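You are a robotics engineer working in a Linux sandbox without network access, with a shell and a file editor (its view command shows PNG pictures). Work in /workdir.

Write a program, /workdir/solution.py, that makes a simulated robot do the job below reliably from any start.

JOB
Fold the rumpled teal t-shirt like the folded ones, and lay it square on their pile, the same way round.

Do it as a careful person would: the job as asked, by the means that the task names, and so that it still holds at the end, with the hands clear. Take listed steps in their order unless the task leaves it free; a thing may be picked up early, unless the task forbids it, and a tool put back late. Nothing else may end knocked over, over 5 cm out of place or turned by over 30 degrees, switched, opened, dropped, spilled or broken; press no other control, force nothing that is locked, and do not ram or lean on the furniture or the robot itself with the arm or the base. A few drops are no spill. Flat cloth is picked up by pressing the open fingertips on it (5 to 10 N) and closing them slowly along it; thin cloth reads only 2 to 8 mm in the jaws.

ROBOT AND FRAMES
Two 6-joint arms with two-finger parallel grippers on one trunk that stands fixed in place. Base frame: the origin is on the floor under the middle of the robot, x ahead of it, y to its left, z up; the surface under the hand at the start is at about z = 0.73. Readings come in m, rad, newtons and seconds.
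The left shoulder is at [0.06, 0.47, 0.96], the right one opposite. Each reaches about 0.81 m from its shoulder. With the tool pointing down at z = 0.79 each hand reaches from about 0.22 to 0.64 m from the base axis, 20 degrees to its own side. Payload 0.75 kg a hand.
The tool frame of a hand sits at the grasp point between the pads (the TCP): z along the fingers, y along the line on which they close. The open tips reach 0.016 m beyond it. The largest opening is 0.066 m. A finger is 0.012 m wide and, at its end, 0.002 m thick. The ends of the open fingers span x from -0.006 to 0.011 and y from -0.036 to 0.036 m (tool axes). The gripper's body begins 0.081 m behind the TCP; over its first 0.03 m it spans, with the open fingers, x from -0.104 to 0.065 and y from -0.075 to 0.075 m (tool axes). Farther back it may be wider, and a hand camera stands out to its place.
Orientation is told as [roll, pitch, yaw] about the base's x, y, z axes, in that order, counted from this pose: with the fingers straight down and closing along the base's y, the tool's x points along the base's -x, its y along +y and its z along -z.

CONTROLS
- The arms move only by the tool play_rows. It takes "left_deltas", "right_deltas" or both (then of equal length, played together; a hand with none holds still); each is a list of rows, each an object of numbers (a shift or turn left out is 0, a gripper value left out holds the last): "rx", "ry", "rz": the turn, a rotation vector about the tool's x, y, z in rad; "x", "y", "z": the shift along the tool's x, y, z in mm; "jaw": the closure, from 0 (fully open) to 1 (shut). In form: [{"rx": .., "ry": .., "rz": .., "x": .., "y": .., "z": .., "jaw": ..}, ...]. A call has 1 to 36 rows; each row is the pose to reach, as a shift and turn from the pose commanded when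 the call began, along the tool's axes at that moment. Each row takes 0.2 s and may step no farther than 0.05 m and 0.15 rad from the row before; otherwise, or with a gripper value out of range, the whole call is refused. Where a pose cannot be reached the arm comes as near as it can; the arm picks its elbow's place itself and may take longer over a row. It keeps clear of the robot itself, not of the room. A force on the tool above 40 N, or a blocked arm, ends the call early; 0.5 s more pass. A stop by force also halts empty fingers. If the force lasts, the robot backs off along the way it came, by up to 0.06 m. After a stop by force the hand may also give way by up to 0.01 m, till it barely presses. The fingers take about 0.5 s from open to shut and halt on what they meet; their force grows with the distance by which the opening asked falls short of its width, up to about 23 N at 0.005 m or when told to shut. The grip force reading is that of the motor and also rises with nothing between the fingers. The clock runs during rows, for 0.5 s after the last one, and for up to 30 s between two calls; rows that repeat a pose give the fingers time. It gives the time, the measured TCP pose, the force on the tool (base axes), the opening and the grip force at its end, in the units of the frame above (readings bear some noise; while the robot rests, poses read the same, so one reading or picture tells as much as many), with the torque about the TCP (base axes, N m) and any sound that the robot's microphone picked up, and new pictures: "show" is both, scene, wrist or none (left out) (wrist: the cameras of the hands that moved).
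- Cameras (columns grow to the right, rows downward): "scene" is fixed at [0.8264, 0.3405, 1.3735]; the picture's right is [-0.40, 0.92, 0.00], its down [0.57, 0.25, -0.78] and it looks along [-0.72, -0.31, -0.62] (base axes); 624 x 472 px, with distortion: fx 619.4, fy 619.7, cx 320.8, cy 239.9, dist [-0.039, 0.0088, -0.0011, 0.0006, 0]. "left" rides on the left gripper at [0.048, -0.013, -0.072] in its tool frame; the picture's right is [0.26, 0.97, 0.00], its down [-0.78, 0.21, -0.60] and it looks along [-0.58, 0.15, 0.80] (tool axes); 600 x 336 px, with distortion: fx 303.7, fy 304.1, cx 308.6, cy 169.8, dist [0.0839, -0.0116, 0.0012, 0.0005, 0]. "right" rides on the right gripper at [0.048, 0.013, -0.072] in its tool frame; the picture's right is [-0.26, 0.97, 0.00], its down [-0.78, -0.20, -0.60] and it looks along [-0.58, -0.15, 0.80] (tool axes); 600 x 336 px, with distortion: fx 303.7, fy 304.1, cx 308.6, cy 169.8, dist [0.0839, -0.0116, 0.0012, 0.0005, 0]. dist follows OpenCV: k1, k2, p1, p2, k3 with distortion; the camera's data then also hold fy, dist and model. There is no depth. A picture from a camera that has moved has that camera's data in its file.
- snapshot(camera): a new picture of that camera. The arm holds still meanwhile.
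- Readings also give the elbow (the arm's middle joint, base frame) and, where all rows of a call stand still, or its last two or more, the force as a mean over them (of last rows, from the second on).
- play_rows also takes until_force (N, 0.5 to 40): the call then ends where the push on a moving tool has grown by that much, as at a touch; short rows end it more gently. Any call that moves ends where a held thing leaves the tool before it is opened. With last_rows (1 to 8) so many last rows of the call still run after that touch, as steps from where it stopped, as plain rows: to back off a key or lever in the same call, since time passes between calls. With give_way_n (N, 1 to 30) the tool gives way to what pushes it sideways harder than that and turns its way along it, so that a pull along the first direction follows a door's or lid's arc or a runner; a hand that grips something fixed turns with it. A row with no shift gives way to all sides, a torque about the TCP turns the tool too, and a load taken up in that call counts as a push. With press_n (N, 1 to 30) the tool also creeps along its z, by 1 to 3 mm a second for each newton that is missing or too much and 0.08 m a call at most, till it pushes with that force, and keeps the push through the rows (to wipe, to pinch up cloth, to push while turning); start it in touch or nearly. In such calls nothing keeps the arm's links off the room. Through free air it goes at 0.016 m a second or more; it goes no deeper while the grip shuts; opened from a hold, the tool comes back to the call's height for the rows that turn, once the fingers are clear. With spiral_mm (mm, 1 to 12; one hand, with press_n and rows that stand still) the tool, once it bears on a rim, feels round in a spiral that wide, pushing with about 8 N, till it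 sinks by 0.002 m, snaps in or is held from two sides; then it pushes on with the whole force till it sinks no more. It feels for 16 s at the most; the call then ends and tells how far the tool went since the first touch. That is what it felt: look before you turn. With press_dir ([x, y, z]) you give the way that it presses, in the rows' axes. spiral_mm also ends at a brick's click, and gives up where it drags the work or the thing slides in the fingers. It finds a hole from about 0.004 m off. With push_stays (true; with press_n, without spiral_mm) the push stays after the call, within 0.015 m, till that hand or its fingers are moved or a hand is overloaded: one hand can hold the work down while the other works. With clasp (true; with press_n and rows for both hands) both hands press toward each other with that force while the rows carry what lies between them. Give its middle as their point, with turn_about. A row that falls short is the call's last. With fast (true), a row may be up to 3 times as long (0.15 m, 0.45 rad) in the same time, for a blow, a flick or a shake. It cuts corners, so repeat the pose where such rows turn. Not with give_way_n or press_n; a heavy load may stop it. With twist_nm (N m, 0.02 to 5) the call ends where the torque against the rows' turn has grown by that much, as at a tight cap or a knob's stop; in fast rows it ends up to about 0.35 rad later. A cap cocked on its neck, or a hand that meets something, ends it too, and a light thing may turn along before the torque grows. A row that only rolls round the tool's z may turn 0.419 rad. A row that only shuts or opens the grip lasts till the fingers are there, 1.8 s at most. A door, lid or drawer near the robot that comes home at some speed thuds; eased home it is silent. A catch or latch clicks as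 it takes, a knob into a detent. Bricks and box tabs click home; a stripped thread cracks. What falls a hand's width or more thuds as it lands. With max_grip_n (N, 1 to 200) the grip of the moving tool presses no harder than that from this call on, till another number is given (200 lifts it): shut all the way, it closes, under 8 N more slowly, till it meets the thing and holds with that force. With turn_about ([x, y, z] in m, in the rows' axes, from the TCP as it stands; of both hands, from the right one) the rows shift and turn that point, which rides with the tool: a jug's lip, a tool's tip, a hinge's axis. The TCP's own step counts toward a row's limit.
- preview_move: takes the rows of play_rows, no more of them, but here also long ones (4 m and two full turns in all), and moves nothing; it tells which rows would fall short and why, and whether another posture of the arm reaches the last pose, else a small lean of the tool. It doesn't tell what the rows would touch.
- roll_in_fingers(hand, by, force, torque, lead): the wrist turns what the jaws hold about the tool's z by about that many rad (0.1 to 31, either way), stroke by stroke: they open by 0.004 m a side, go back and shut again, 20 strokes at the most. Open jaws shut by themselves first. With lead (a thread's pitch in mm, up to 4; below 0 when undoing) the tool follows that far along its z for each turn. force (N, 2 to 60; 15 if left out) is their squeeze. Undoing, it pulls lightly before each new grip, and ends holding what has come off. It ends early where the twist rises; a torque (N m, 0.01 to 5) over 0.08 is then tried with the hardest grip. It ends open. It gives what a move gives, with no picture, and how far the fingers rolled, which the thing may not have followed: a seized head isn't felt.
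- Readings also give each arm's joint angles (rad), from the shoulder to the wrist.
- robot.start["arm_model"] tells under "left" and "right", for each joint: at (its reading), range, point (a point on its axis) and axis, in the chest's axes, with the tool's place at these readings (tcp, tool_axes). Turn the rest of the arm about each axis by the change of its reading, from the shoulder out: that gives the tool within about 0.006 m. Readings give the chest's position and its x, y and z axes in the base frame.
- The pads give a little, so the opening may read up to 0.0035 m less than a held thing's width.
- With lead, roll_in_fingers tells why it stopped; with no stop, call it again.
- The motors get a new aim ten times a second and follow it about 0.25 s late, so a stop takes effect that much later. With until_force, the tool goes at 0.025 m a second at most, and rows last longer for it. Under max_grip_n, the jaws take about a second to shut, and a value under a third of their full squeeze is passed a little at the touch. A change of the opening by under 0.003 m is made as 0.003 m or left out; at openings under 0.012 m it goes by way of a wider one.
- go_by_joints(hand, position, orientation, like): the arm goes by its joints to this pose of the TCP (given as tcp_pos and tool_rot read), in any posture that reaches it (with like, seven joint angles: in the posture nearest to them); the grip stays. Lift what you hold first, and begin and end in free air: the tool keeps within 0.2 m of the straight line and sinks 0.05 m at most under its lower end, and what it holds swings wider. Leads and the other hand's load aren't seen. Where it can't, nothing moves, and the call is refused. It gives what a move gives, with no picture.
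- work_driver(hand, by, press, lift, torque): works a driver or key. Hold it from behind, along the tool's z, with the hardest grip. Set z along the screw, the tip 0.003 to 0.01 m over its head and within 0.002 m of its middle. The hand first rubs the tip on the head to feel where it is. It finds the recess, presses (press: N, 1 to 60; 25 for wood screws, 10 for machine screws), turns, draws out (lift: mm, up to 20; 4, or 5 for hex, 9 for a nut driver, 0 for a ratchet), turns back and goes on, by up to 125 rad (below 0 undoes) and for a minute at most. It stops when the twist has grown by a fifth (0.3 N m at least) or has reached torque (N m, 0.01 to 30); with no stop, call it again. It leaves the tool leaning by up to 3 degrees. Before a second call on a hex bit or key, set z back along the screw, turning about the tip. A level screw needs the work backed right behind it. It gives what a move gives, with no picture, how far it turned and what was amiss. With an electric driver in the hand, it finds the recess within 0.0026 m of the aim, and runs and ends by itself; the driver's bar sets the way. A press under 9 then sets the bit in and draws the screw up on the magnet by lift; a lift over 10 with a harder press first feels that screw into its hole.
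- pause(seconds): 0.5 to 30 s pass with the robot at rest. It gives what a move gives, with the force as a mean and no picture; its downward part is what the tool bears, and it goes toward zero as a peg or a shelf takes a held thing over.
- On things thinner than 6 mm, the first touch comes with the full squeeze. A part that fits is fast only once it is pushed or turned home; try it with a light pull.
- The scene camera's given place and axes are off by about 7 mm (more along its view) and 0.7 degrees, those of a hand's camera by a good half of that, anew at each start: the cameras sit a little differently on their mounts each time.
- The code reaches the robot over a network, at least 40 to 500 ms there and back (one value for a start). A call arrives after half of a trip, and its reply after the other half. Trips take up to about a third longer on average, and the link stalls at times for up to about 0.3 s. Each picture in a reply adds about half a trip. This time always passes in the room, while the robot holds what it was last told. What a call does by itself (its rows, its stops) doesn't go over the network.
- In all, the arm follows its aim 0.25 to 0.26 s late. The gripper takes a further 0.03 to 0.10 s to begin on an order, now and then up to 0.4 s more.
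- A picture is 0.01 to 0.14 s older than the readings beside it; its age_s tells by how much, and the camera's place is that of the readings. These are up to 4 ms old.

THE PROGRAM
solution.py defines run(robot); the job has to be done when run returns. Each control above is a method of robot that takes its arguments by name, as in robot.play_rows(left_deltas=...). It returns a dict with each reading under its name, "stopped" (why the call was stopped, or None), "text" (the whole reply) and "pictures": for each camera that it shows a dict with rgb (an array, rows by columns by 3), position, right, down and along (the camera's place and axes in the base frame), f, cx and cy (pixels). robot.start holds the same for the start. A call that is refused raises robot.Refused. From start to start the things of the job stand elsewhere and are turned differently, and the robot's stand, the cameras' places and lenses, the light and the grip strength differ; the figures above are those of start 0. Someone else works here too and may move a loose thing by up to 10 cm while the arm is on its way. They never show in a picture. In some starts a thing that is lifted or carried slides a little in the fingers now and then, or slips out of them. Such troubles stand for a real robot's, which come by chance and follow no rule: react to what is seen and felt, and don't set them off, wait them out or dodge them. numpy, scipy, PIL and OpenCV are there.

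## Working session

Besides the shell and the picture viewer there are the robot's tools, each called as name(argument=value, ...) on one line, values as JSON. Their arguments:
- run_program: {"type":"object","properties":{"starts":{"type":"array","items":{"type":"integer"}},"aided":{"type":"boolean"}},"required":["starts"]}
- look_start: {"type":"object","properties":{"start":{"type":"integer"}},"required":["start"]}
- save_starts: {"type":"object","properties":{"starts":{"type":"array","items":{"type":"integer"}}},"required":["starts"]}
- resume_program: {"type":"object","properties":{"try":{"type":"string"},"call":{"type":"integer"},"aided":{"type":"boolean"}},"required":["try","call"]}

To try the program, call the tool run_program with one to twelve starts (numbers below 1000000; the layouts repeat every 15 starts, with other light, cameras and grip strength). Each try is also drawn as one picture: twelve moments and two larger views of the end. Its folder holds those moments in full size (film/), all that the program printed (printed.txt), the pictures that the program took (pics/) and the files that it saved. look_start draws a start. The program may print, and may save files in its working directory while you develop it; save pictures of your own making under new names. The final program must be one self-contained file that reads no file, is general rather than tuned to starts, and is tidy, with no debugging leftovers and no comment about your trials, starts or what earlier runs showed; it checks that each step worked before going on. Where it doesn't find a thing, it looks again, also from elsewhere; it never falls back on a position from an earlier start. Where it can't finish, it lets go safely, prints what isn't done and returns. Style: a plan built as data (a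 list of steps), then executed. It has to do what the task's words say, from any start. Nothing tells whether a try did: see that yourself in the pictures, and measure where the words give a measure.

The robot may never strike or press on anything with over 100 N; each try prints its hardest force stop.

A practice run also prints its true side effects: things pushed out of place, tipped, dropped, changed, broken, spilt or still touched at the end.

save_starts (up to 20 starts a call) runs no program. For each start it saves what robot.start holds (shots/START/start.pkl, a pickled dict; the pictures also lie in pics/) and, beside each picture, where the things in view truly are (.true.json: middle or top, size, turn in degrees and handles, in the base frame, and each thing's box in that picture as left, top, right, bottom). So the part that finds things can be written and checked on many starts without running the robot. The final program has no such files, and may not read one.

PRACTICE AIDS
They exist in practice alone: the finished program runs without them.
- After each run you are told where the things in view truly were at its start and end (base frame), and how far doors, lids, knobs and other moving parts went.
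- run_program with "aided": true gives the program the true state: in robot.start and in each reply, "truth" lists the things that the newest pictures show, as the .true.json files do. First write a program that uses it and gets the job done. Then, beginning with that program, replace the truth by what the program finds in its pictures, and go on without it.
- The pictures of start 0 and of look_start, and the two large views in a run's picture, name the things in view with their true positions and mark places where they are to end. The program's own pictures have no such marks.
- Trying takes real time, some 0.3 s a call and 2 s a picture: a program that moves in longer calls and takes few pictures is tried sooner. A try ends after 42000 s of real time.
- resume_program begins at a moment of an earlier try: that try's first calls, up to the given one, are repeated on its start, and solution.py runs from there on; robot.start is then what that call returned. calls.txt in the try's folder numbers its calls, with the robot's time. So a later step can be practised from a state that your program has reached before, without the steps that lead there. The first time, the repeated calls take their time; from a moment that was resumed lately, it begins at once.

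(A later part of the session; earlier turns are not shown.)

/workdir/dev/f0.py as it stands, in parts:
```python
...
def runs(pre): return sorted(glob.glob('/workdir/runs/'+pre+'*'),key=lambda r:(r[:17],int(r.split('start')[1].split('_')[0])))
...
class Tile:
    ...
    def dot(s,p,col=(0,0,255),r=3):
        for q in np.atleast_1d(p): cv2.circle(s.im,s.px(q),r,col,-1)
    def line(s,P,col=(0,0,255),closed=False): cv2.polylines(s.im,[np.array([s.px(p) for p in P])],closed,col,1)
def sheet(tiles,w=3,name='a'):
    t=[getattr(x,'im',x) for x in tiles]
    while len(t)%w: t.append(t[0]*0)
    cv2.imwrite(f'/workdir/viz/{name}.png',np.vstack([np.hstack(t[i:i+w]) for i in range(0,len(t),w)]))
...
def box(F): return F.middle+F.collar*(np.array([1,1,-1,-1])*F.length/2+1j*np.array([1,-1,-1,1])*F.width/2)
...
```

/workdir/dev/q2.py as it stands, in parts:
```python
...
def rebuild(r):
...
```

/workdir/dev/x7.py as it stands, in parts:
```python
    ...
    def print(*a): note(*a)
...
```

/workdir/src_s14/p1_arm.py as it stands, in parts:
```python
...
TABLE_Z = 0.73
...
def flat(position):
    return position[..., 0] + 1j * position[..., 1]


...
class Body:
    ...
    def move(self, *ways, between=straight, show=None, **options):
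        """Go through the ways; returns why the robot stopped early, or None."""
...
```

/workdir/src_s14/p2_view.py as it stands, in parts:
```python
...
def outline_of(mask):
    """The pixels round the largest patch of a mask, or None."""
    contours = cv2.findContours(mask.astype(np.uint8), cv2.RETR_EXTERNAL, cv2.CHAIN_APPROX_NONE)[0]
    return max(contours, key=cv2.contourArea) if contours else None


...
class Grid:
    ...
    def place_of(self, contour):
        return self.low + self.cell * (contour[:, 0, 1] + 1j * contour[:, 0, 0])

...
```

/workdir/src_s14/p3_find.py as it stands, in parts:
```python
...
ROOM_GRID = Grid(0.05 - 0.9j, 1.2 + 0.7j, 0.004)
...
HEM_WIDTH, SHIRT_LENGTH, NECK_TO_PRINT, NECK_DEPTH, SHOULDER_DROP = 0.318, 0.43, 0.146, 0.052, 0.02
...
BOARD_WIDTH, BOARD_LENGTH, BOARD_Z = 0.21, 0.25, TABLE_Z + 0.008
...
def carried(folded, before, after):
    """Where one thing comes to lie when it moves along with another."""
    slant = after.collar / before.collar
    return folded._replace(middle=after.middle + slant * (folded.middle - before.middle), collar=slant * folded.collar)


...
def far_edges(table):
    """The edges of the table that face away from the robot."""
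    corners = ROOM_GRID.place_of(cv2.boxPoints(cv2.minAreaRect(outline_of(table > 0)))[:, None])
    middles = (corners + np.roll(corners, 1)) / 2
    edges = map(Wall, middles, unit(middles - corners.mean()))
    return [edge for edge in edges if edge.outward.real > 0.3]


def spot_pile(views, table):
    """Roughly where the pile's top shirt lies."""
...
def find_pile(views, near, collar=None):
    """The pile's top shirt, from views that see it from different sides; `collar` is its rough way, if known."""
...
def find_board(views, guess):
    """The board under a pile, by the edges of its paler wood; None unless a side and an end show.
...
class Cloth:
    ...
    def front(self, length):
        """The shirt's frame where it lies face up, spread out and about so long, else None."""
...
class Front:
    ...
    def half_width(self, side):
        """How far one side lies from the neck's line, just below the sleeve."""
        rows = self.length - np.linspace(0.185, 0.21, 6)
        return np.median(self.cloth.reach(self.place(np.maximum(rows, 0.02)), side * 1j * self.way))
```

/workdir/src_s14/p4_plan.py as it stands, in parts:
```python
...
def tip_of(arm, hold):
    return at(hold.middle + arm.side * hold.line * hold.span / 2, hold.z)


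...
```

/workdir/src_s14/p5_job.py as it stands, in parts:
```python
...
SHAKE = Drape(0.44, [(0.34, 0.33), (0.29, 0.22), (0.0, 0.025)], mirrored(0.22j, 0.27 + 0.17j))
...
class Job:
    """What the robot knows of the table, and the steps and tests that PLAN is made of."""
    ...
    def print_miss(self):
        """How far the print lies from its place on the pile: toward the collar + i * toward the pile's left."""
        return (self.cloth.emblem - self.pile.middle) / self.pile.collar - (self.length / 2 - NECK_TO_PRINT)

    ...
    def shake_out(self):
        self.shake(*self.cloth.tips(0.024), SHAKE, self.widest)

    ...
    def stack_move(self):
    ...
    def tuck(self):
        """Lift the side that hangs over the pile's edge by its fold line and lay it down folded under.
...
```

```bash
cd /workdir; cat dev/q2.py; cat dev/q12.py; sed -n 1,330p src/p3_find.py
```

```text
# rebuild the views of plain runs, calibrate again and measure the final fold against the pile: q2.py PREFIX first count name
exec(open('/workdir/dev/f0.py').read())
import json,re
def rebuild(r):
    arms={'left':Arm('left',1),'right':Arm('right',-1)}
    F=[f for f in sorted(glob.glob(r+'/pics/*.png'),key=lambda f:(int(os.path.basename(f).split('_')[0]),f)) if 'scene' not in f and '/000_' not in f]
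    def view(f):
        a=arms[f.split('_')[-1][:-4]]; p=json.load(open(f[:-3]+'json')); p['rgb']=np.ascontiguousarray(cv2.imread(f)[...,::-1]); s=a.side
        M=np.array([[0.26*s,0.97,0],[-0.78,0.205*s,-0.6],[-0.58,0.15*s,0.8]]).T; M=Rotation.from_matrix(M).as_matrix()
        C=Rotation.from_matrix(np.stack([p['right'],p['down'],p['along']],1)).as_matrix(); A=C@M.T
        a.read=Pose(np.array(p['position'])-A@np.array([0.048,-0.013*s,-0.072]),A); a.angles=a.solve(*a.read)[0]; a.width=0.066
        return View(a,p)
    V=[view(f) for f in F[:26]]; A=list(arms.values())
    for a in A: mask_fingers(a,V)
    n=len(calibrate(A,V)); table=find_table(V) if n>=10 else None
    if table is None:
        V+=[view(f) for f in F[26:52]]
        for a in A: mask_fingers(a,V)
        n=len(calibrate(A,V)); table=find_table(V); F=F[26:]
    return F,view,table,V,n
if __name__=='__main__':
  T=[]
  for r in runs(sys.argv[1])[int(sys.argv[2]):][:int(sys.argv[3])]:
    if 'Done:' not in open(r+'/printed.txt').read(): T.append(np.zeros((380,380,3),np.uint8)); continue
    F,view,table,V,n=rebuild(r); near=spot_pile(V,table); W=[view(f) for f in F[26:29]]
    home=find_pile(W,near); bh=find_board(W,home._replace(width=BOARD_WIDTH,length=BOARD_LENGTH)); pile,board=home,bh
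    # the last three pictures in a row of one hand that show the orange top
    num=[int(os.path.basename(f).split('_')[0]) for f in F]; single=[num.count(k)==1 for k in num]
    big=[single[i] and (view(f).orange>0).sum()>5000 for i,f in enumerate(F)]
    for i in range(len(F)-3,28,-1):
        if all(big[i:i+3]):
            W=[view(f) for f in F[i:i+3]]; nr=spot_pile(W,table); p=nr is not None and find_pile(W,nr)
            b=p and find_board(W,carried(bh,home,p))
            if b and abs(p.top-home.top)<0.008 and abs(p.width-home.width)<0.01: pile,board=p,b; break
    W=[view(f) for f in F[-3:]]; C=_Cloth(W,table,0.798); K=C.folded(home.collar)
    b=find_board(W,carried(board,pile,K)); P=carried(pile,board,b or carried(board,pile,K))._replace(width=0.189,length=0.229); N=380
    t=Tile(W,P.middle,0.17*1.45,0.798,int(N*1.45),''); t.line(box(P),(0,0,255),True); m=t.n
    for d in (-0.025,0.025): t.line(box(P._replace(width=P.width+2*d,length=P.length+2*d)),(200,200,200),True)
    t.line(C.outline,(255,255,255),True); L=(C.outline-P.middle)/P.collar*1000
    M=cv2.getRotationMatrix2D((m/2,m/2),-np.degrees(np.angle(P.collar)),1); M[:,2]-=(m-N)/2
    im=cv2.warpAffine(t.im,M,(N,N)); e=(L.real.min()+114.5,L.real.max()-114.5,L.imag.min()+94.5,L.imag.max()-94.5)
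    s='hem %.0f neck %.0f R %.0f L %.0f'%(-e[0],e[1],-e[2],e[3]); cv2.putText(im,r.split('start')[1],(5,18),0,0.5,(255,255,255),2); cv2.putText(im,s,(5,N-8),0,0.5,(255,255,255),2); T.append(im)
    print(r.split('start')[1],'cal',n,s,'| size %.0fx%.0f turn %.0f out %.0f'%(K.width*1e3,K.length*1e3,np.degrees(np.angle(K.collar/P.collar)),beyond(K,C.outline).max()*1e3),
      '| ctr',np.round(C.middle,3),'board','%.0fmm %.0fdeg'%(abs(b.middle-bh.middle)*1e3,np.degrees(np.angle(b.collar/bh.collar))) if b else None,'pile %.0fmm'%(abs(P.middle-home.middle)*1e3),'rel',np.round(1e3*((pile.middle-board.middle)/board.collar-(home.middle-bh.middle)/bh.collar)),flush=True)
  sheet(T,3,sys.argv[4])
# keep what the planner knew before the halving, the stack and the tuck: q12.py PREFIX first count
exec(open('/workdir/dev/q2.py').read().split("if __name__")[0])
def pack(C): return {k:v for k,v in C.__dict__.items()}
for r in runs(sys.argv[1])[int(sys.argv[2]):][:int(sys.argv[3])]:
    s=r.split('start')[1]; _,out=pickle.load(open('/workdir/viz/fin_%s.pkl'%s,'rb')); pile,_,_=pickle.load(open('/workdir/viz/tk_%s.pkl'%s,'rb'))
    F,view,table,V,n=rebuild(r); near=spot_pile(V,table); W=[view(f) for f in F[26:29]]; home=find_pile(W,near); bh=find_board(W,home._replace(width=BOARD_WIDTH,length=BOARD_LENGTH))
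    num=[int(os.path.basename(f).split('_')[0]) for f in F]
    ks=sorted({k for k in num[29:] if num.count(k)==2 and k<out[0][0]}); groups=[]
    for k in ks:
        if groups and k-groups[-1][-1]<=2: groups[-1].append(k)
        else: groups.append([k])
    groups=[g for g in groups if len(g)>=3]; S=dict(table=table,home=tuple(home),bh=tuple(bh),pile=tuple(pile),errors=[a.errors for a in sorted({v.arm for v in V},key=lambda a:a.name)])
    for g in groups:
        W=[view(f) for f,k in zip(F,num) if k in g[:3]]; C=_Cloth(W,table)
        if not C.whole: W=[view(f) for f,k in zip(F,num) if k in g]; C=_Cloth(W,table)
        if C.area>FLAT_AREA: S['flat']=pack(C)
        elif C.area>SPREAD_AREA: S['half']=pack(_Cloth(W,table,TABLE_Z+0.01))
    i=num.index(out[0][0]); S['stacked']=pack(_Cloth([view(f) for f in F[i:i+3]],table,0.798))
    for k in ('flat','half','stacked'):
        for f in ('depth','creases'): S[k][f]=S[k][f].astype(np.float32)
    pickle.dump(S,open('/workdir/viz/st_%s.pkl'%s,'wb')); print(s,flush=True)


# ---------------------------------------------------------------- finding things

ROOM_GRID = Grid(0.05 - 0.9j, 1.2 + 0.7j, 0.004)
CLOTH_GRID = Grid(0.08 - 0.7j, 1.0 + 0.6j, 0.002)
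CLOTH_Z = TABLE_Z + 0.005

# The small t-shirt as it lies flat.
HEM_WIDTH, SHIRT_LENGTH, NECK_TO_PRINT, NECK_DEPTH, SHOULDER_DROP = 0.318, 0.43, 0.146, 0.052, 0.02

# The board under the pile.
BOARD_WIDTH, BOARD_LENGTH, BOARD_Z = 0.21, 0.25, TABLE_Z + 0.008

# A folded shirt, or the board under it: its middle, the direction of its collar, its size and the height of its top.
Folded = namedtuple("Folded", "middle collar width length top")


def some(folded, index):
    """Picks from a Folded that holds many places at once."""
    return folded._replace(middle=np.ravel(folded.middle)[index], collar=np.ravel(folded.collar)[index])


def carried(folded, before, after):
    """Where one thing comes to lie when it moves along with another."""
    slant = after.collar / before.collar
    return folded._replace(middle=after.middle + slant * (folded.middle - before.middle), collar=slant * folded.collar)


def corners_of(folded):
    return folded.middle + folded.collar * (np.array([1, 1, -1, -1]) * folded.length
                                            + np.array([1j, -1j, -1j, 1j]) * folded.width) / 2


def beyond(folded, points):
    """How far these points lie outside a folded shirt's box."""
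    local = (points - folded.middle) / folded.collar
    return np.maximum(np.abs(local.real) - folded.length / 2, np.abs(local.imag) - folded.width / 2)


def mosaic(views, grid, z, *kinds):
    """Blend of the views' layers on a plane, the nearest and steepest counting most; and the views per cell."""
    total, weights, count = 0, 0, 0
    for view in views:
        seen, *layers = view.chart(grid, z, *(getattr(view, kind) for kind in kinds))
        weight = seen * (0.002 / view.footprint(grid.points)) ** 3
        total, weights, count = total + weight * np.array(layers), weights + weight, count + seen
    return (*(total / (weights + 1e-9)), count)


def find_table(views):
    """How far each cell of ROOM_GRID lies inside the table's edge.

    The table is where the views' grain agrees, and the wood of the same colour that adjoins it.
    """
    textures = np.array([grain(view)[0] for view in views])
    pairs = np.abs(textures).sum(0) ** 2 - (textures ** 2).sum(0)
    agreement = blur(textures.sum(0) ** 2 - (textures ** 2).sum(0), 6) / (blur(pairs, 6) + 1)
    sure = morph(GRAIN_GRID.sample(np.pad(agreement[2:-2, 2:-2], 2), ROOM_GRID.points) > 0.65, cv2.MORPH_OPEN, 6)
    sure = filled(outline_of(morph(sure, cv2.MORPH_ERODE, 3)), ROOM_GRID.shape)
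    if sure.sum() * ROOM_GRID.cell ** 2 < 0.06:
        return None
    wood, blueness, count = mosaic(views, ROOM_GRID, TABLE_Z, "wood", "blueness")
    alike = (wood > 0.7) & (count >= 2) & (blueness < np.median(blueness[sure & (wood > 0.7)]) + 0.11)
    _, patches = cv2.connectedComponents(morph(alike | sure, cv2.MORPH_OPEN, 6).astype(np.uint8))
    hull = cv2.convexHull(outline_of(patches == np.bincount(patches[sure]).argmax()))
    box = filled(cv2.boxPoints(cv2.minAreaRect(hull)).round().astype(np.int32)[:, None], ROOM_GRID.shape)
    return ROOM_GRID.depth(filled(hull, ROOM_GRID.shape) | morph(box, cv2.MORPH_OPEN, 28))


def far_edges(table):
    """The edges of the table that face away from the robot."""
    corners = ROOM_GRID.place_of(cv2.boxPoints(cv2.minAreaRect(outline_of(table > 0)))[:, None])
    middles = (corners + np.roll(corners, 1)) / 2
    edges = map(Wall, middles, unit(middles - corners.mean()))
    return [edge for edge in edges if edge.outward.real > 0.3]


def spot_pile(views, table):
    """Roughly where the pile's top shirt lies."""
    orange, _ = mosaic(views, ROOM_GRID, TABLE_Z + 0.04, "orange")
    contour = outline_of(morph((orange > 0.5) & (table > -0.08), cv2.MORPH_OPEN, 6))
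    if contour is None or cv2.contourArea(contour) * ROOM_GRID.cell ** 2 < 0.01:
        return None
    return ROOM_GRID.points[filled(contour, ROOM_GRID.shape)].mean()


def evenly(points):
    """An outline anticlockwise, smoothed, with a point every 2 mm."""
    if np.sum(points.conj() * np.roll(points, -1)).imag < 0:
        points = points[::-1]
    points = sum(np.roll(points, k) for k in (-1, 0, 1)) / 3
    arc = np.r_[0, np.cumsum(np.abs(np.roll(points, -1) - points))]
    return np.interp(np.arange(0, arc[-1], 0.002), arc, np.r_[points, points[:1]])


def fit_rectangle(points):
    """Middle, long direction, width and length of the box that most of an outline follows."""
    ways = np.exp(1j * np.radians(np.arange(0, 180, 0.5)))
    local = points * ways.conj()[:, None]
    local = np.array([local.real, local.imag])
    low, high = (np.percentile(local, share, axis=2) for share in (8, 92))
    size, off = high - low, np.minimum(np.abs(local - low[..., None]), np.abs(local - high[..., None]))
    best = np.argmin(np.where(size[0] >= size[1], np.minimum(off.min(0) ** 2, 0.008 ** 2).sum(1), np.inf))
    return complex(*(low + high)[:, best] / 2) * ways[best], ways[best], size[1, best], size[0, best]


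def find_pile(views, near, collar=None):
    """The pile's top shirt, from views that see it from different sides; `collar` is its rough way, if known."""
    grid = Grid(near - 0.22 - 0.22j, near + 0.22 + 0.22j, 0.002)

    def agreement(z):
        charts = [view.chart(grid, z, view.orange > 0) for view in views]
        count, hits = sum(seen for seen, _ in charts), sum(seen * orange for seen, orange in charts)
        return ((hits > count - 0.5) & (count >= 2)).sum() / (((hits > 0.5) & (count >= 2)).sum() + 1)

    z = max(TABLE_Z + np.arange(0.01, 0.12, 0.002), key=agreement)
    orange, shade, count = mosaic(views, grid, z, "orange", "shade")
    mask = morph(orange > 0.6, cv2.MORPH_OPEN, 2)
    contour = outline_of(mask)
    if contour is None or len(contour) < 200 or (grid.sample(count, grid.place_of(contour)) < 1).mean() > 0.03:
        return None
    outline = evenly(grid.place_of(contour))
    middle, way, width, length = fit_rectangle(outline)
    inside = morph(mask, cv2.MORPH_ERODE, 3)
    lines = np.abs(blur(shade, 0.8) - blur(shade, 2.5))
    local = (grid.points - middle) / way
    ends = [lines[inside & (np.abs(local.imag) < 0.06) & (np.abs(sign * local.real - length / 2 + 0.035) < 0.03)].mean()
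            for sign in (1, -1)]
    if not (0.12 < width < length < 0.3 and (collar or max(ends) > 1.3 * min(ends))):
        return None
    way *= np.sign((way / collar).real if collar else ends[0] - ends[1])
    along = ((outline - middle) / way).real
    return Folded(middle + way * (along.max() - length / 2) / 2, way, width, along.max() + length / 2, z + 0.011)


def find_board(views, guess):
    """The board under a pile, by the edges of its paler wood; None unless a side and an end show.

    Shadows and blurred cloth show edges too, so an edge has to be the clearer the further it lies from the guess.
    """
    grid = Grid(guess.middle - 0.24 - 0.24j, guess.middle + 0.24 + 0.24j, 0.002)
    rises, count = 0, 0
    for view in views:
        cloth = (view.orange > 0) | morph(view.teal, cv2.MORPH_DILATE, 3)
        seen, pale, cloth = view.chart(grid, BOARD_Z, view.shade + view.blueness, cloth)
        bare = morph(seen & (cloth < 0.5), cv2.MORPH_ERODE, 1)
        down, across = np.gradient(blur(pale, 0.8))
        rises, count = rises + bare * (down + 1j * across) / np.hypot(np.hypot(down, across), 0.04), count + bare
    rises = rises / (count + 0.5)
    corners = corners_of(Folded(0, 1, BOARD_WIDTH, BOARD_LENGTH, BOARD_Z))
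    edges, inwards = np.linspace(corners, np.roll(corners, 1), 32)[1:-1], 1j * unit(np.roll(corners, 1) - corners)
    middles = Grid(guess.middle - 0.056 - 0.056j, guess.middle + 0.056 + 0.056j, 0.002).points.ravel()
    fits = []
    for collar in guess.collar * np.exp(1j * np.radians(np.arange(-20, 21))):
        support = (grid.sample(rises, middles[:, None, None] + collar * edges) / (collar * inwards)).real.mean(1)
        merits = support.sum(1) - 20 * np.clip(np.abs(middles - guess.middle) - 0.008, 0, 0.02)
        best = merits.argmax()
        fits.append((merits[best], support[best], Folded(middles[best], collar, BOARD_WIDTH, BOARD_LENGTH, BOARD_Z)))
    _, support, board = max(fits, key=lambda fit: fit[0])
    return board if min(support[::2].max(), support[1::2].max()) > 0.2 else None


class Cloth:
    """The teal shirt as it lies: its outline, and the print if that shows."""

    def __init__(self, views, table, z=CLOTH_Z):
        grid, self.z = CLOTH_GRID, z
        teal, yellow, shade, count = mosaic(views, grid, z, "teal", "yellow", "shade")
        body = morph(teal > 0.7, cv2.MORPH_OPEN, 1)
        around = morph(body, cv2.MORPH_CLOSE, 22)
        _, patches = cv2.connectedComponents((yellow > 0.5).astype(np.uint8))
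        emblem = (yellow > 0.5) & around & ~np.isin(patches, patches[~morph(around, cv2.MORPH_DILATE, 12)])
        contour = outline_of(morph(body | emblem | (teal + yellow > 0.7) & morph(emblem, cv2.MORPH_DILATE, 2),
                                   cv2.MORPH_CLOSE, 1))
        self.mask = filled(contour, grid.shape)
        self.area = self.mask.sum() * grid.cell ** 2
        self.whole = self.area > 0.008 and (count[morph(self.mask, cv2.MORPH_DILATE, 3)] == 0).sum() < 25
        self.firm = self.mask & (ROOM_GRID.sample(table, grid.points) > 0.012)
        if self.area == 0:
            return
        self.middle = grid.points[self.mask].mean()
        self.depth = grid.depth(self.mask)
        self.outline = evenly(grid.place_of(contour))
        self.plain = plain = morph(self.mask & ~morph(emblem, cv2.MORPH_DILATE, 2), cv2.MORPH_ERODE, 2)
        self.creases = plain * (blur(shade * plain, 3) / (blur(plain, 3) + 1e-3)
                                - blur(shade * plain, 0.7) / (blur(plain, 0.7) + 1e-3))
        disc = morph(morph(emblem, cv2.MORPH_CLOSE, 13) & (teal < 0.5) & self.mask, cv2.MORPH_OPEN, 8)
        self.emblem = grid.points[disc].mean() if disc.sum() * grid.cell ** 2 > 0.0012 else None

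    def inside(self, points):
        return CLOTH_GRID.sample(self.depth, points)

    def has_moved(self, views, spots):
        """Whether these views show bare table around the spots, where the cloth lay."""
        wood, yellow, _ = mosaic(views, CLOTH_GRID, self.z, "wood", "yellow")
        near = np.abs(CLOTH_GRID.points[..., None] - spots).min(-1) < 0.09
        covered = near & (self.depth > 0.01) & self.plain & self.firm
        return morph(covered & (wood > 0.8) & (yellow < 0.2), cv2.MORPH_OPEN, 3).sum() > 80

    def nearest(self, point, depth=0.0):
        """The spot nearest to a point that lies this deep inside the cloth and has the table under it."""
        cells = CLOTH_GRID.points[self.firm & (self.depth > min(depth, self.depth[self.firm].max() / 2))]
        return cells[np.abs(cells - point).argmin()]

    def within(self, tip, inset):
        """The spot at which to pinch a tip of the outline."""
        cells = CLOTH_GRID.points[self.mask]
        return self.nearest(tip + inset * unit(cells[np.abs(cells - tip) < 0.04].mean() - tip))

    def tips(self, inset):
        """Two spots just inside the ends of the cloth's longest extent."""
        spans = np.abs(self.outline[:, None] - self.outline)
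        return [self.within(tip, inset) for tip in self.outline[list(np.unravel_index(spans.argmax(), spans.shape))]]

    def other_tips(self, inset):
        """A spot in the corner that lies furthest from the line through the tips, and one in the tip across from it."""
        tips = self.tips(inset)
        corner = self.outline[np.abs(((self.outline - tips[0]) / unit(tips[1] - tips[0])).imag).argmax()]
        return self.within(corner, inset), max(tips, key=lambda tip: abs(tip - corner))

    def corners(self, span=15):
        """Indices of the outline's outward corners, and the angles it turns by there."""
        line = self.outline
        bend = np.angle((np.roll(line, -span) - line) / (line - np.roll(line, span)))
        peak = np.max([np.roll(bend, k) for k in range(-span // 2, span // 2 + 1)], 0)
        found = np.flatnonzero((bend == peak) & (bend > 0.7))
        return found, bend[found]

    def hem(self):
        """The stretch of the outline, corner to corner, that is the hem; None if it does not show."""
        line, best = self.outline, (1.0, None)
        corners, _ = self.corners()
        for first in corners:
            for last in corners:
                edge = np.roll(line, -first)[:(last - first) % len(line) + 1]
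                chord = edge[-1] - edge[0]
                if not -0.045 < abs(chord) - HEM_WIDTH < 0.03:
                    continue
                way = unit(chord)
                bow = np.abs(((edge - edge[0]) / way).imag).max()
                behind = edge[0] + chord * np.linspace(0.1, 0.9, 17)[:, None] + 1j * way * np.linspace(0.025, 0.12, 8)
                sides = [np.roll(line, -index)[step * 25] - line[index] for index, step in ((first, -1), (last, 1))]
                skew = max(abs(np.angle(side / (1j * way))) for side in sides)
                border = edge[10:-10, None] + 1j * way * np.arange(0.012, 0.03, 0.001)
                stitches = CLOTH_GRID.sample(self.creases, border)
                doubt = (((abs(chord) - HEM_WIDTH) / 0.06) ** 2 + (bow / 0.04) ** 2 + (skew / 0.9) ** 2
                         + 5 * (self.inside(behind) < 0).mean() + 0.5 * (stitches.mean(0).max() < 0.008))
                if doubt < best[0]:
                    best = (doubt, edge)
        return best[1]

    def reach(self, points, way, limit=0.4):
        """How far the cloth goes on from each of these points in one direction."""
        steps = np.arange(0, limit, 0.001)
        outside = self.inside(np.asarray(points)[..., None] + np.asarray(way)[..., None] * steps) < 0
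        return np.where(outside.any(-1), steps[outside.argmax(-1)], limit)

    def ends(self, way, offset, inset):
        """The points just inside the ends of a halved shirt, on a line beside its print, at which it has all layers."""
        start, depth = self.emblem + 1j * way * offset, self.reach(self.emblem, -way)
        below, above = self.reach(start, np.array([-way, way]))
        below = np.clip(below, depth - 0.01, depth + 0.01)
        above = min(above, NECK_TO_PRINT - SHOULDER_DROP, SHIRT_LENGTH + 0.01 - NECK_TO_PRINT - depth - below)
        return start + way * np.array([inset - below, above - inset])

    def fold_ends(self, way, side, inset):
        """Two points just inside the fold on one side of the shirt, near its ends."""
        ends = self.ends(way, side * 0.06, inset + 0.004) - 0.04j * side * way
        return ends + 1j * side * way * (self.reach(ends + way * np.array([0.01, -0.02]), 1j * side * way) - 0.018)

    def folded(self, collar):
        """The shirt's box where it lies folded, given the rough way of its collar; else None."""
        middle, way, width, length = fit_rectangle(self.outline)
        if length > 0.3 or self.area < 0.8 * width * length:
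            return None
        way = max((way * 1j ** k for k in range(4)), key=lambda way: (collar / way).real)
        local = (self.outline - middle) / way
        crest, neck = np.percentile(local.real, 8), local.real[np.abs(local.imag) < 0.07].max()
        right, left = np.percentile(local.imag, (8, 92))
        return Folded(middle + way * complex(crest + neck, right + left) / 2, way, left - right, neck - crest, self.z)

    def neck(self, way):
        """The middle of the neck opening, from the collar's seam that curves roughly this way from the print."""
        rise, aside, tilt, curve = (part.ravel() for part in np.meshgrid(
            np.arange(-0.024, 0.017, 0.002), fan(0.05, 51), fan(0.36, 7), (13, 17, 21)))
        across, axis = fan(0.046, 31)[:, None], way * np.exp(1j * tilt)
        lowest = self.emblem + way * (NECK_TO_PRINT - NECK_DEPTH + rise + 1j * aside)
        seam = CLOTH_GRID.sample(self.creases, lowest + axis * (curve * across ** 2 + 1j * across)).clip(-0.03, 0.06)
        best = np.argmax(seam.mean(0) - 3 * aside ** 2 - 0.03 * tilt ** 2)
        return lowest[best] + way * self.reach(lowest[best] + 1j * way * fan(0.065, 27), way, 0.075).max()

    def front(self, length):
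        """The shirt's frame where it lies face up, spread out and about so long, else None."""
        if self.emblem is None:
            return None
        ways = np.exp(1j * np.radians(np.arange(0, 360, 2.0)))[:, None]
        starts = self.emblem + 1j * ways * fan(0.05, 11)
        above, below = self.reach(starts, ways), self.reach(starts, -ways)
        misfit = (np.abs(above - NECK_TO_PRINT) + np.abs(below - length + NECK_TO_PRINT)).mean(1) + 3 * below.std(1)
        if misfit.min() > 0.08:
            return None
        front = Front(self, self.neck(ways[misfit.argmin(), 0]), ways[misfit.argmin(), 0])
        widths = np.array([front.half_width(side) for side in (1, -1)])
        fits = -0.03 < front.length - length < 0.03 and front.bow < 0.015
        return front if fits and widths.min() > 0.135 and widths.max() < 0.195 and widths.sum() > 0.295 else None


class Front:
    """A shirt lying face up, whole or halved; in its frame x runs from the lower edge to the neck, y to the left."""

    def __init__(self, cloth, neck, way):
        across = fan(0.1, 21)
        for _ in range(3):
            depths = NECK_TO_PRINT + cloth.reach(neck + way * (1j * across - NECK_TO_PRINT), -way)
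            slant, self.length = np.polyfit(across, depths, 1)
            way = way * unit(1 + 1j * slant)
        self.cloth, self.neck, self.way, self.bow = cloth, neck, way, np.abs(depths - self.length).max()

    def place(self, local):
        return self.neck + self.way * (local - self.length)

    def half_width(self, side):
        """How far one side lies from the neck's line, just below the sleeve."""
        rows = self.length - np.linspace(0.185, 0.21, 6)
        return np.median(self.cloth.reach(self.place(np.maximum(rows, 0.02)), side * 1j * self.way))
```

```bash
cd /workdir; sed -n 150,284p src/p1_arm.py; cat dev/x7.py; cat dev/wrap.py
```

```text
                            at(out * np.sin(lean + bend), np.cos(lean + bend))], -2)
        hand = forearm @ axes
        return np.stack([swing, lean - ELBOW_OFFSET, bend + ELBOW_OFFSET,
                         np.arctan2(hand[..., 1, 2], hand[..., 0, 2]), np.arccos(np.clip(hand[..., 2, 2], -1, 1)),
                         np.arctan2(hand[..., 2, 1], -hand[..., 2, 0])], -1), distance

    def strain(self, position, axes, floor=TABLE_Z, pile=None):
        """Grows from 0 as the arm nears its limits, or the gripper the floor, the pile, the stand or a wall."""
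        angles, distance = self.solve(position, axes)
        body = gripper_body(position, axes)
        if pile:
            floor = np.where(beyond(pile, flat(body).T).T < 0.02, pile.top - 0.005, floor)
        off_stand = np.minimum(np.maximum(body[..., 0] - STAND_FRONT, body[..., 2] - STAND_TOP).min(-1),
                               np.maximum(position[..., 0] - STAND_FRONT - 0.01, position[..., 2] - STAND_TOP))
        berth = np.interp(body[..., 2], (0.97, 1.0, 1.15, 1.25), (0.065, 0.0, 0.0, -0.3))
        walls = sum(excess((berth + wall.beyond(flat(body))).max(-1) / 0.012) for wall in self.walls)
        return (walls + excess((distance - WRIST_REACH) / 0.015) + excess((np.abs(angles[..., 0]) - 1.6) / 0.2)
                + excess((angles[..., 1] - 1.12) / 0.07)
                + excess((angles[..., 2] - 2.9) / 0.12) + excess((np.abs(angles[..., 3]) - 2.0) / 0.4)
                + excess((angles[..., 4] - 2.0) / 0.12) + excess((0.45 - angles[..., 4]) / 0.2)
                + excess((np.abs(angles[..., 5]) - 2.8) / 0.15)
                + excess((floor + 0.03 - body[..., 2]).max(-1) / 0.012) + excess((0.037 - off_stand) / 0.01))

    def error_slope(self, angles, point):
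        """How each of the errors shifts and turns something that rides on the hand at this point."""
        points, hinges, tool = self.links(angles)
        eye, zero = np.eye(3), np.zeros((3, 3))
        tilt = np.cross(eye[:2], point - at(0.4, TABLE_Z)).T
        return np.block([[np.cross(hinges, point - points).T, eye, tilt, tool.axes, zero],
                         [hinges.T, zero, eye[:, :2], zero, tool.axes]])

    def corrected(self, pose, angles, sign):
        twist = sign * self.error_slope(angles, pose.position)[:, :ARM_ERRORS] @ self.errors[:ARM_ERRORS]
        return Pose(pose.position + twist[:3], turn(twist[3:]) @ pose.axes)

    def pose(self):
        """Where the tool truly is."""
        return self.corrected(self.read, self.angles, 1)

    def aim(self, pose):
        """The pose to command so that the tool truly comes to this one, as far as the arm is long enough."""
        position, axes = self.corrected(pose, self.solve(*pose)[0], -1)
        wrist = position + self.trim - HAND * axes[:, 2] - self.shoulder
        return Pose(position + self.trim - wrist * max(1 - FULL_STRETCH / np.linalg.norm(wrist), 0.0), axes)


# ---------------------------------------------------------------- motion

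ROW_SHIFT, ROW_TURN, ROWS_PER_CALL, FAST_PACE = 0.045, 0.135, 36, 3

# Where the hands go next ({arm: Pose}), how wide they open on the way, and in how many rows at least.
Way = namedtuple("Way", "poses opening rows", defaults=(None, 1))


def rows_needed(first, second):
    return max(np.linalg.norm(second.position - first.position) / ROW_SHIFT,
               np.linalg.norm(turn_between(first.axes, second.axes)) / ROW_TURN)


def straight(_arm, start, end, share):
    return Pose(start.position + share * (end.position - start.position),
                start.axes @ turn(share * turn_between(start.axes, end.axes)))


def by_joints(arm, start, end, share):
    """Between two poses in free air; the hand does not dip on the way."""
    first, last = arm.solve(*start)[0], arm.solve(*end)[0]
    position, axes = arm.links(first + share * (last - first))[2]
    lowest = min(start.position[2] + share * (end.position[2] - start.position[2]), 1.0)
    return Pose(position + max(lowest - position[2], 0.0) * UP, axes)


class Body:
    """Moves both arms through true poses and keeps their readings."""

    def __init__(self, robot):
        self.robot = robot
        self.arms = self.left, self.right = Arm("left", 1), Arm("right", -1)
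        self.reply = robot.start
        for arm in self.arms:
            arm.take_reading(robot.start)
            arm.stay()

    def move(self, *ways, between=straight, show=None, **options):
        """Go through the ways; returns why the robot stopped early, or None."""
        arms = [arm for arm in self.arms if any(arm in way.poses for way in ways)]
        paths = {arm: [(arm.goal, arm.opening)] for arm in arms}
        pace = FAST_PACE if options.get("fast") else 1
        for way in ways:
            ends = {arm: (paths[arm][-1][0], way.poses.get(arm) or paths[arm][-1][0]) for arm in arms}
            samples = [[between(arm, *ends[arm], k / 8) for k in range(9)] for arm in arms]
            count = max(way.rows, int(np.ceil(8 / pace * max(rows_needed(*pair) for poses in samples
                                                             for pair in zip(poses, poses[1:])))))
            for arm in arms:
                before = paths[arm][-1][1]
                after = way.opening if way.opening is not None and arm in way.poses else before
                paths[arm] += [(between(arm, *ends[arm], k / count), before + (after - before) * k / count)
                               for k in range(1, count + 1)]
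        return self.play({arm: path[1:] for arm, path in paths.items()}, pace, show, **options)

    def play(self, paths, pace, show, **options):
        length = len(next(iter(paths.values())))
        for first in range(0, length, ROWS_PER_CALL):
            call = dict(options)
            if show and first + ROWS_PER_CALL >= length:
                call["show"] = show
            for arm, path in paths.items():
                call[f"{arm.name}_deltas"] = self.rows(arm, path[first:first + ROWS_PER_CALL], pace)
            self.reply = self.robot.play_rows(**call)
            for arm in self.arms:
                arm.take_reading(self.reply)
            short = [arm for arm in paths if any(key.startswith(f"{arm.name} hand out") for key in self.reply)]
            behind = max(np.linalg.norm(arm.read.position - arm.command.position) for arm in paths) > 0.04
            stopped = self.reply["stopped"] or ("a hand fell short" if short and behind else None)
            for arm in paths if stopped else short:
                arm.stay()
            if stopped:
                return stopped
        return None

    @staticmethod
    def rows(arm, path, pace):
        origin, rows = arm.command, []
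        for arm.goal, arm.opening in path:
            aim = arm.aim(arm.goal)
            arm.command = straight(arm, arm.command, aim, 1 / max(rows_needed(arm.command, aim) / (1.08 * pace), 1))
            numbers = [*1000 * origin.axes.T @ (arm.command.position - origin.position),
                       *turn_between(origin.axes, arm.command.axes), np.clip(1 - arm.opening / JAW_SPAN, 0, 1)]
            rows.append(dict(zip(("x", "y", "z", "rx", "ry", "rz", "jaw"), map(float, numbers))))
        return rows

    def views(self):
        """The hand cameras' pictures of the last reply."""
        pictures = self.reply.get("pictures") or {}
        return [View(arm, pictures[arm.name]) for arm in self.arms if arm.name in pictures]
plain_run, plain_print = run, print
def instrument(robot):
    global PLAN, print
    def print(*a): note(*a)
    def wrap(name, before=None, after=None):
        inner = getattr(Job, name)
        def outer(job, *a, **k):
            old = robot.tag
            if before: before(job, *a, **k)
            try: return inner(job, *a, **k)
            finally:
                if after: after(job, *a, **k)
                robot.tag = old
        setattr(Job, name, outer)
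    def tag(t): return lambda job, *a, **k: setattr(robot, 'tag', t)
    def looked(job):
        if job.cloth is not None: note(f'  [{len(robot.log)-1}] {(time.time()-T0)/60:.0f}min', seen(job))
        save(job, robot)
        if time.time()-T0 > LIMIT*60: raise TimeoutError
    def made(job, r): robot.arms = job.arms; JOB.append(job); RESTORE and restore(job); SETUP(job)
    wrap('__init__', after=made); wrap('look', tag('look'), looked); wrap('survey', tag('survey'))
    wrap('measure_pile', tag('pile'), lambda job, *a: job.pile and note('    pile', np.round(job.pile.middle, 3), round(np.degrees(np.angle(job.pile.collar))), rigid(robot)))
    wrap('pinch', lambda job, move, *a, **k: note(f'    cost {move.effort:.1f}+{move.drawback:.1f}', np.round([move.holds[0].middle, move.holds[-1].middle], 2), np.degrees(np.angle([move.holds[0].line, move.holds[-1].line])).round()))
    wrap('slide', lambda job, sl, move: note(f'    [{len(robot.log)}] slide {"P" if sl.touch is PUSH else "D"}{next(iter(move.poses[0])).name[0]}{move.effort:.0f} sh{len(job.shunned)}', np.round((move.holds[0]-job.board.middle)/job.board.collar, 3), np.round((move.holds[1]-move.holds[0])/job.board.collar, 3), '->', np.round(sl.board.middle, 3), round(np.degrees(np.angle(sl.board.collar)))))
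    wrap('pinch', after=lambda job, move, o: note('    grip', [a.width for a in move.poses[0]]))
    wrap('let_go', lambda job, arms, *a: note('    held', [a.width for a in arms]))
    wrap('pull_taut', after=lambda job, *a: note('    span', round(np.linalg.norm(np.subtract(*[a.goal.position + FINGERTIP * a.goal.axes[:, 2] for a in job.arms])), 3)))
    for step in PLAN: wrap(step.act.__name__, tag(step.act.__name__))
    PLAN = [s._replace(act=getattr(Job, s.act.__name__), name=s.act.__name__) for s in PLAN]
LIMIT = 200; JOB = []; RESTORE = True; SETUP = lambda job: None
def run(robot):
    robot = Logged(robot); instrument(robot); vary()
    try: plain_run(robot)
    except TimeoutError: note('TIME')
    except Exception: note(traceback.format_exc()[-900:]); plain_print('CRASH')
    finally:
        save(JOB[0], robot); note(teal_truth(robot), rigid(robot))
    plain_print(' '.join(l.strip()[:12] for l in open('notes.txt') if l[0] not in ' {' or 'setback' in l))


# ==== development wrapper
import os, pickle, time, builtins
np.set_printoptions(precision=3, suppress=True, linewidth=160)
START = int(os.getcwd().split('start')[-1].split('_')[0]) if 'start' in os.getcwd() else 0
T0 = time.time()
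def trace(*a):
    with open('trace.txt', 'a') as f: builtins.print(*a, file=f)
class Logged:
    def __init__(s, robot):
        s.r, s.start, s.Refused, s.log, s.tag, s.arms = robot, robot.start, robot.Refused, [dict(robot.start, tag='start')], '', ()
    def play_rows(s, **k):
        o = s.r.play_rows(**k); n = len(k.get('left_deltas') or k.get('right_deltas'))
        s.log.append(dict(o, tag=s.tag, goal={a.name: tuple(a.goal) for a in s.arms}))
        extra = [f'{k}:{v}' for k, v in o.items() if not any(k.endswith(e) for e in ('_tcp_pos','_tool_rot','_force',' force','_moment','_width',' angles','_elbow','z of','position','axes','truth','pictures','text','time_s','goal','tag')) and v is not None]
        trace(f"[{len(s.log)-1}] {s.tag} n={n} t={o.get('time_s')} real={time.time()-T0:.0f}", *[f"{a.name[0]}:{a.goal.position} e={(np.array(o[a.name+'_tcp_pos'])-a.command.position)*1000} F={o[a.name+'_ft_force']} w={o[a.name+'_gripper_width']}" for a in s.arms if a.name+'_deltas' in k], *extra, *[x for x in o.get('pictures') or {}])
        return o
    def go_by_joints(s, **k):
        o = s.r.go_by_joints(**k); s.log.append(dict(o, tag=s.tag)); h = k['hand']
        trace(f"[{len(s.log)-1}] joints t={o.get('time_s')} e={(np.array(o[h+'_tcp_pos'])-k['position'])*1000}")
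        return o
def save(job, robot):
    os.makedirs('log', exist_ok=True)
    for k, o in enumerate(robot.log):
        if not os.path.exists(f'log/{k:04d}.pkl'):
            pickle.dump(o, open(f'log/{k:04d}.pkl', 'wb')); o.pop('pictures', None) if k else None
    pickle.dump(dict(errors=[a.errors for a in job.arms], fingers=[a.fingers for a in job.arms], table=job.table, pile=job.pile and tuple(job.pile), home=job.home and tuple(job.home)), open('state.pkl', 'wb'))
import glob, traceback
def begin(robot):
    robot = Logged(robot); job = Job(robot); robot.arms = job.arms
    return robot, job
def restore(job):
    old = sorted(glob.glob(f'/workdir/runs/*_start{START}/state.pkl'))
    if not old: return False
    S = pickle.load(open(old[0], 'rb')); job.table = S['table']; job.pile = job.home = Folded(*S.get('home', S['pile'])); job.board = job.board_home = Folded(job.pile.middle + job.pile.collar * (0.005 + 0.005j), job.pile.collar, 0.21, 0.25, 0.738)
    for a, e, f in zip(job.arms, S['errors'], S['fingers']): a.errors, a.fingers, a.walls = e, f, far_edges(job.table); a.stay()
    return True
def seen(job):
    c, f, p = job.cloth, job.front, job.package
    s = f'A {c.area:.3f}' + ('' if c.whole else ' part') + (' hem' if job.hem is not None else '')
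    for n, f in (('flat', f), ('half', job.half)):
        if f: s += f' {n} L {f.length:.3f} hw {f.half_width(1):.3f} {f.half_width(-1):.3f} bow {f.bow:.3f} emb {((c.emblem-f.neck)/f.way).imag:.3f} over {((f.cloth.outline-f.neck)/f.way).real.max():.3f}'
    if p: s += f' pkg {p.width:.3f}x{p.length:.3f} out {beyond(p, c.outline).max():.3f}'
    if p and job.on_pile: s += f' off {np.round((p.middle-job.pile.middle)/job.pile.collar, 3)} {np.angle(p.collar/job.pile.collar):.2f}'
    return s
def note(*a):
    trace('##', *a)
    with open('notes.txt', 'a') as f: builtins.print(*a, file=f)
def rigid(robot):
    tr = {x['name']: x for o in robot.log for x in o.get('truth', [])}
    return ' '.join(f"{k.split()[-2 if 'shirt' in k else -1][0]}{tr[k]['centre'][:2]}{tr[k]['yaw']:.0f}" for k in ('linen board', 'folded orange t-shirt') if k in tr)
def teal_truth(robot):
    for o in robot.log[::-1]:
        for t in o.get('truth', []):
            if 'teal' in t['name']: return {k: t[k] for k in ('centre', 'corners', 'top_z', 'neck') if k in t}
```

```bash
cd /workdir; cat > dev/q16.py <<'E'
# replay of a plain run's decisions from its pictures
exec(open('/workdir/dev/q2.py').read().split("if __name__")[0])
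def revive(r):
    F,view,table,V,n=rebuild(r); near=spot_pile(V,table); W=[view(f) for f in F[26:29]]; home=find_pile(W,near); bh=find_board(W,home._replace(width=BOARD_WIDTH,length=BOARD_LENGTH))
    num=[int(os.path.basename(f).split('_')[0]) for f in F]
    job=Job.__new__(Job); job.arms=sorted({v.arm for v in V},key=lambda a:a.name); job.body=type('B',(),dict(left=job.arms[0],right=job.arms[1]))
    for a in job.arms: a.walls=far_edges(table)
    job.table=table; job.home=job.pile=home; job.board=job.board_home=bh; job.on_pile=job.tucked=job.drawn=False; job.loose=job.slack=0; job.widest=SHAKE.span; job.shunned=[]; job.fetched=[]; job.half=None
    return job,lambda *ks:[view(f) for f,k in zip(F,num) if k in ks]
def show(t,move,col=(0,0,255)):
    for a in move.poses[0]:
        P=[flat(tip_of(a,h)) for h in move.holds]; t.line(P,col); t.dot(P[0],col,4); t.dot(P[move.hang],(255,0,0),4); t.dot(P[-1],(0,255,0),4)
def edge(t,job): t.line(ROOM_GRID.place_of(outline_of(job.table>0)),(255,255,255),True)
E
cat > /tmp/r1.py <<'E'
exec(open('/workdir/dev/q16.py').read())
job,W=revive(runs('050_start309')[0]); T=[]
def pile_at(*ks):
    w=W(*ks); p=find_pile(w,spot_pile(w,job.table)); job.board=find_board(w,carried(job.board,job.pile,p)); job.pile=p
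w=W(56,57,54); C=_Cloth(w,job.table); f=C.front(SHIRT_LENGTH); t=Tile(w,C.middle,0.33); t.line(C.outline); edge(t,job); T.append(t); print('flat',f.length,f.half_width(1),f.half_width(-1),f.bow,np.degrees(np.angle(f.way)))
pile_at(101,103,104); print(job.pile)
w=W(107,108,109); job.half=_Cloth(w,job.table,TABLE_Z+0.01).front(SHIRT_LENGTH/2+0.01); job.cloth=job.half.cloth; print('half',job.half.length,job.half.bow)
m=job.stack_move(); t=Tile(w,job.cloth.middle-0.1j,0.33,0.74); t.line(job.cloth.outline); t.line(box(job.pile),closed=True); show(t,m); edge(t,job); T.append(t); print('stack',m.effort,m.drawback,m.holds[0])
job.on_pile=True; job.loose=-np.sign(((m.holds[-1].middle-job.pile.middle)/job.pile.collar).imag)
got=[]; job.pinch=lambda move,grip:got.append(move); job.carry=lambda *a,**k:None
w=W(120,121,122); job.cloth=_Cloth(w,job.table,job.pile.top+0.018); job.tuck(); m=got[-1]
t=Tile(w,job.pile.middle,0.22,0.798); t.line(job.cloth.outline); t.line(box(job.pile),closed=True); show(t,m); T.append(t); print('tuck',m.effort,m.holds[0],job.print_miss())
for ks in ((132,134,135),(144,145,146)):
    w=W(*ks); job.cloth=_Cloth(w,job.table,job.pile.top+0.018); m=job.stack_move()
    t=Tile(w,job.pile.middle,0.22,0.798); t.line(job.cloth.outline); t.line(box(job.pile),closed=True); show(t,m); T.append(t); print('restack',m.effort,m.holds[0],job.print_miss())
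job.on_pile=False; pile_at(247,248,249); print(job.pile,job.home)
w=W(250,251,252); job.cloth=_Cloth(w,job.table,TABLE_Z+0.02); job.shake_out(); m=got[-1]
t=Tile(w,job.cloth.middle,0.4,0.74); t.line(job.cloth.outline); show(t,m); edge(t,job); T.append(t); print('shake',m.effort,m.drawback,*m.holds,sep='\n')
sheet(T,3)
E
python /tmp/r1.py
```

```text
flat 0.4369523809523809 0.14550000000000002 0.163 0.0010476190476190195 -0.5134165553860106
Folded(middle=np.complex128(0.42426088833056136-0.21748871250348947j), collar=np.complex128(0.6427876096865394-0.766044443118978j), width=np.float64(0.17687601414048337), length=np.float64(0.2166733711382441), top=np.float64(0.779))
half 0.23476190476190475 0.002761904761904771
stack 1.1215348872862334 0.34230199293626634 Hold(middle=np.complex128(0.3652831417420025+0.08999087221047367j), z=0.73, line=np.complex128(-0.045020830362430944+0.9989860483616412j), span=np.float64(0.16299999999951092), lean=0.0)
tuck 0.5259983929407369 Hold(middle=np.complex128(0.4526249449480947-0.17126834567259103j), z=np.float64(0.779), line=np.complex128(-0.6427876096820231+0.7660444431135955j), span=np.float64(0.14232378910717897), lean=0.0) (0.009650417968934826-0.043679977372533194j)
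restack 1.43355722570288 Hold(middle=np.complex128(0.3317547099860142-0.17677643561483197j), z=np.float64(0.779), line=np.complex128(0.012262608737113352+0.9999248113786641j), span=np.float64(0.12267436570041848), lean=0.0) (0.00751407569427243-0.0026944967288568406j)
restack 5.507680468556631 Hold(middle=np.complex128(0.320345309628765-0.20658794730521265j), z=np.float64(0.779), line=np.complex128(-0.451641524348672+0.8921994919667946j), span=np.float64(0.10988175462741757), lean=0.0) (0.002017197382072084-0.013097074812449375j)
Folded(middle=np.complex128(0.3855269217959029-0.5069044490701483j), collar=np.complex128(0.9961946980917455-0.0871557427476582j), width=np.float64(0.17307616869843995), length=np.float64(0.21406623242411654), top=np.float64(0.781)) Folded(middle=np.complex128(0.3782933301149762-0.507672801182735j), collar=np.complex128(0.9986295347545738-0.05233595624294381j), width=np.float64(0.17222873318230525), length=np.float64(0.2163147413869702), top=np.float64(0.781))
shake
0.23392333360262602
0.06060789170976802
Hold(middle=np.complex128(0.34100000000000025+0.02700000000000069j), z=0.73, line=np.complex128(-0.04499941501120476+0.9989870132487456j), span=np.float64(0.22222511109233378), lean=0.0)
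Hold(middle=np.complex128(0.34100000000000025+0.02700000000000069j), z=0.79, line=np.complex128(-0.04499941501120476+0.9989870132487456j), span=np.float64(0.22222511109233378), lean=np.float64(0.0))
Hold(middle=np.complex128(0.4373333333333336+0.011333333333334049j), z=np.float64(0.9205255888325765), line=np.complex128(-0.03000523966621773+0.9995497414253944j), span=np.float64(0.2414834073948892), lean=np.float64(0.16666666666666666))
Hold(middle=np.complex128(0.533666666666667-0.004333333333332592j), z=np.float64(0.9994438717061496), line=np.complex128(-0.015004308882843615+0.999887429016861j), span=np.float64(0.2607417036974446), lean=np.float64(0.3333333333333333))
Hold(middle=np.complex128(0.6300000000000002-0.01999999999999924j), z=1.06, line=np.complex128(1j), span=0.28, lean=0.5)
Hold(middle=np.complex128(0.5800000000000002-0.01999999999999924j), z=0.95, line=np.complex128(1j), span=0.28, lean=0.5)
Hold(middle=np.complex128(0.2900000000000002-0.01999999999999924j), z=0.755, line=np.complex128(1j), span=0.28, lean=0.5)
```

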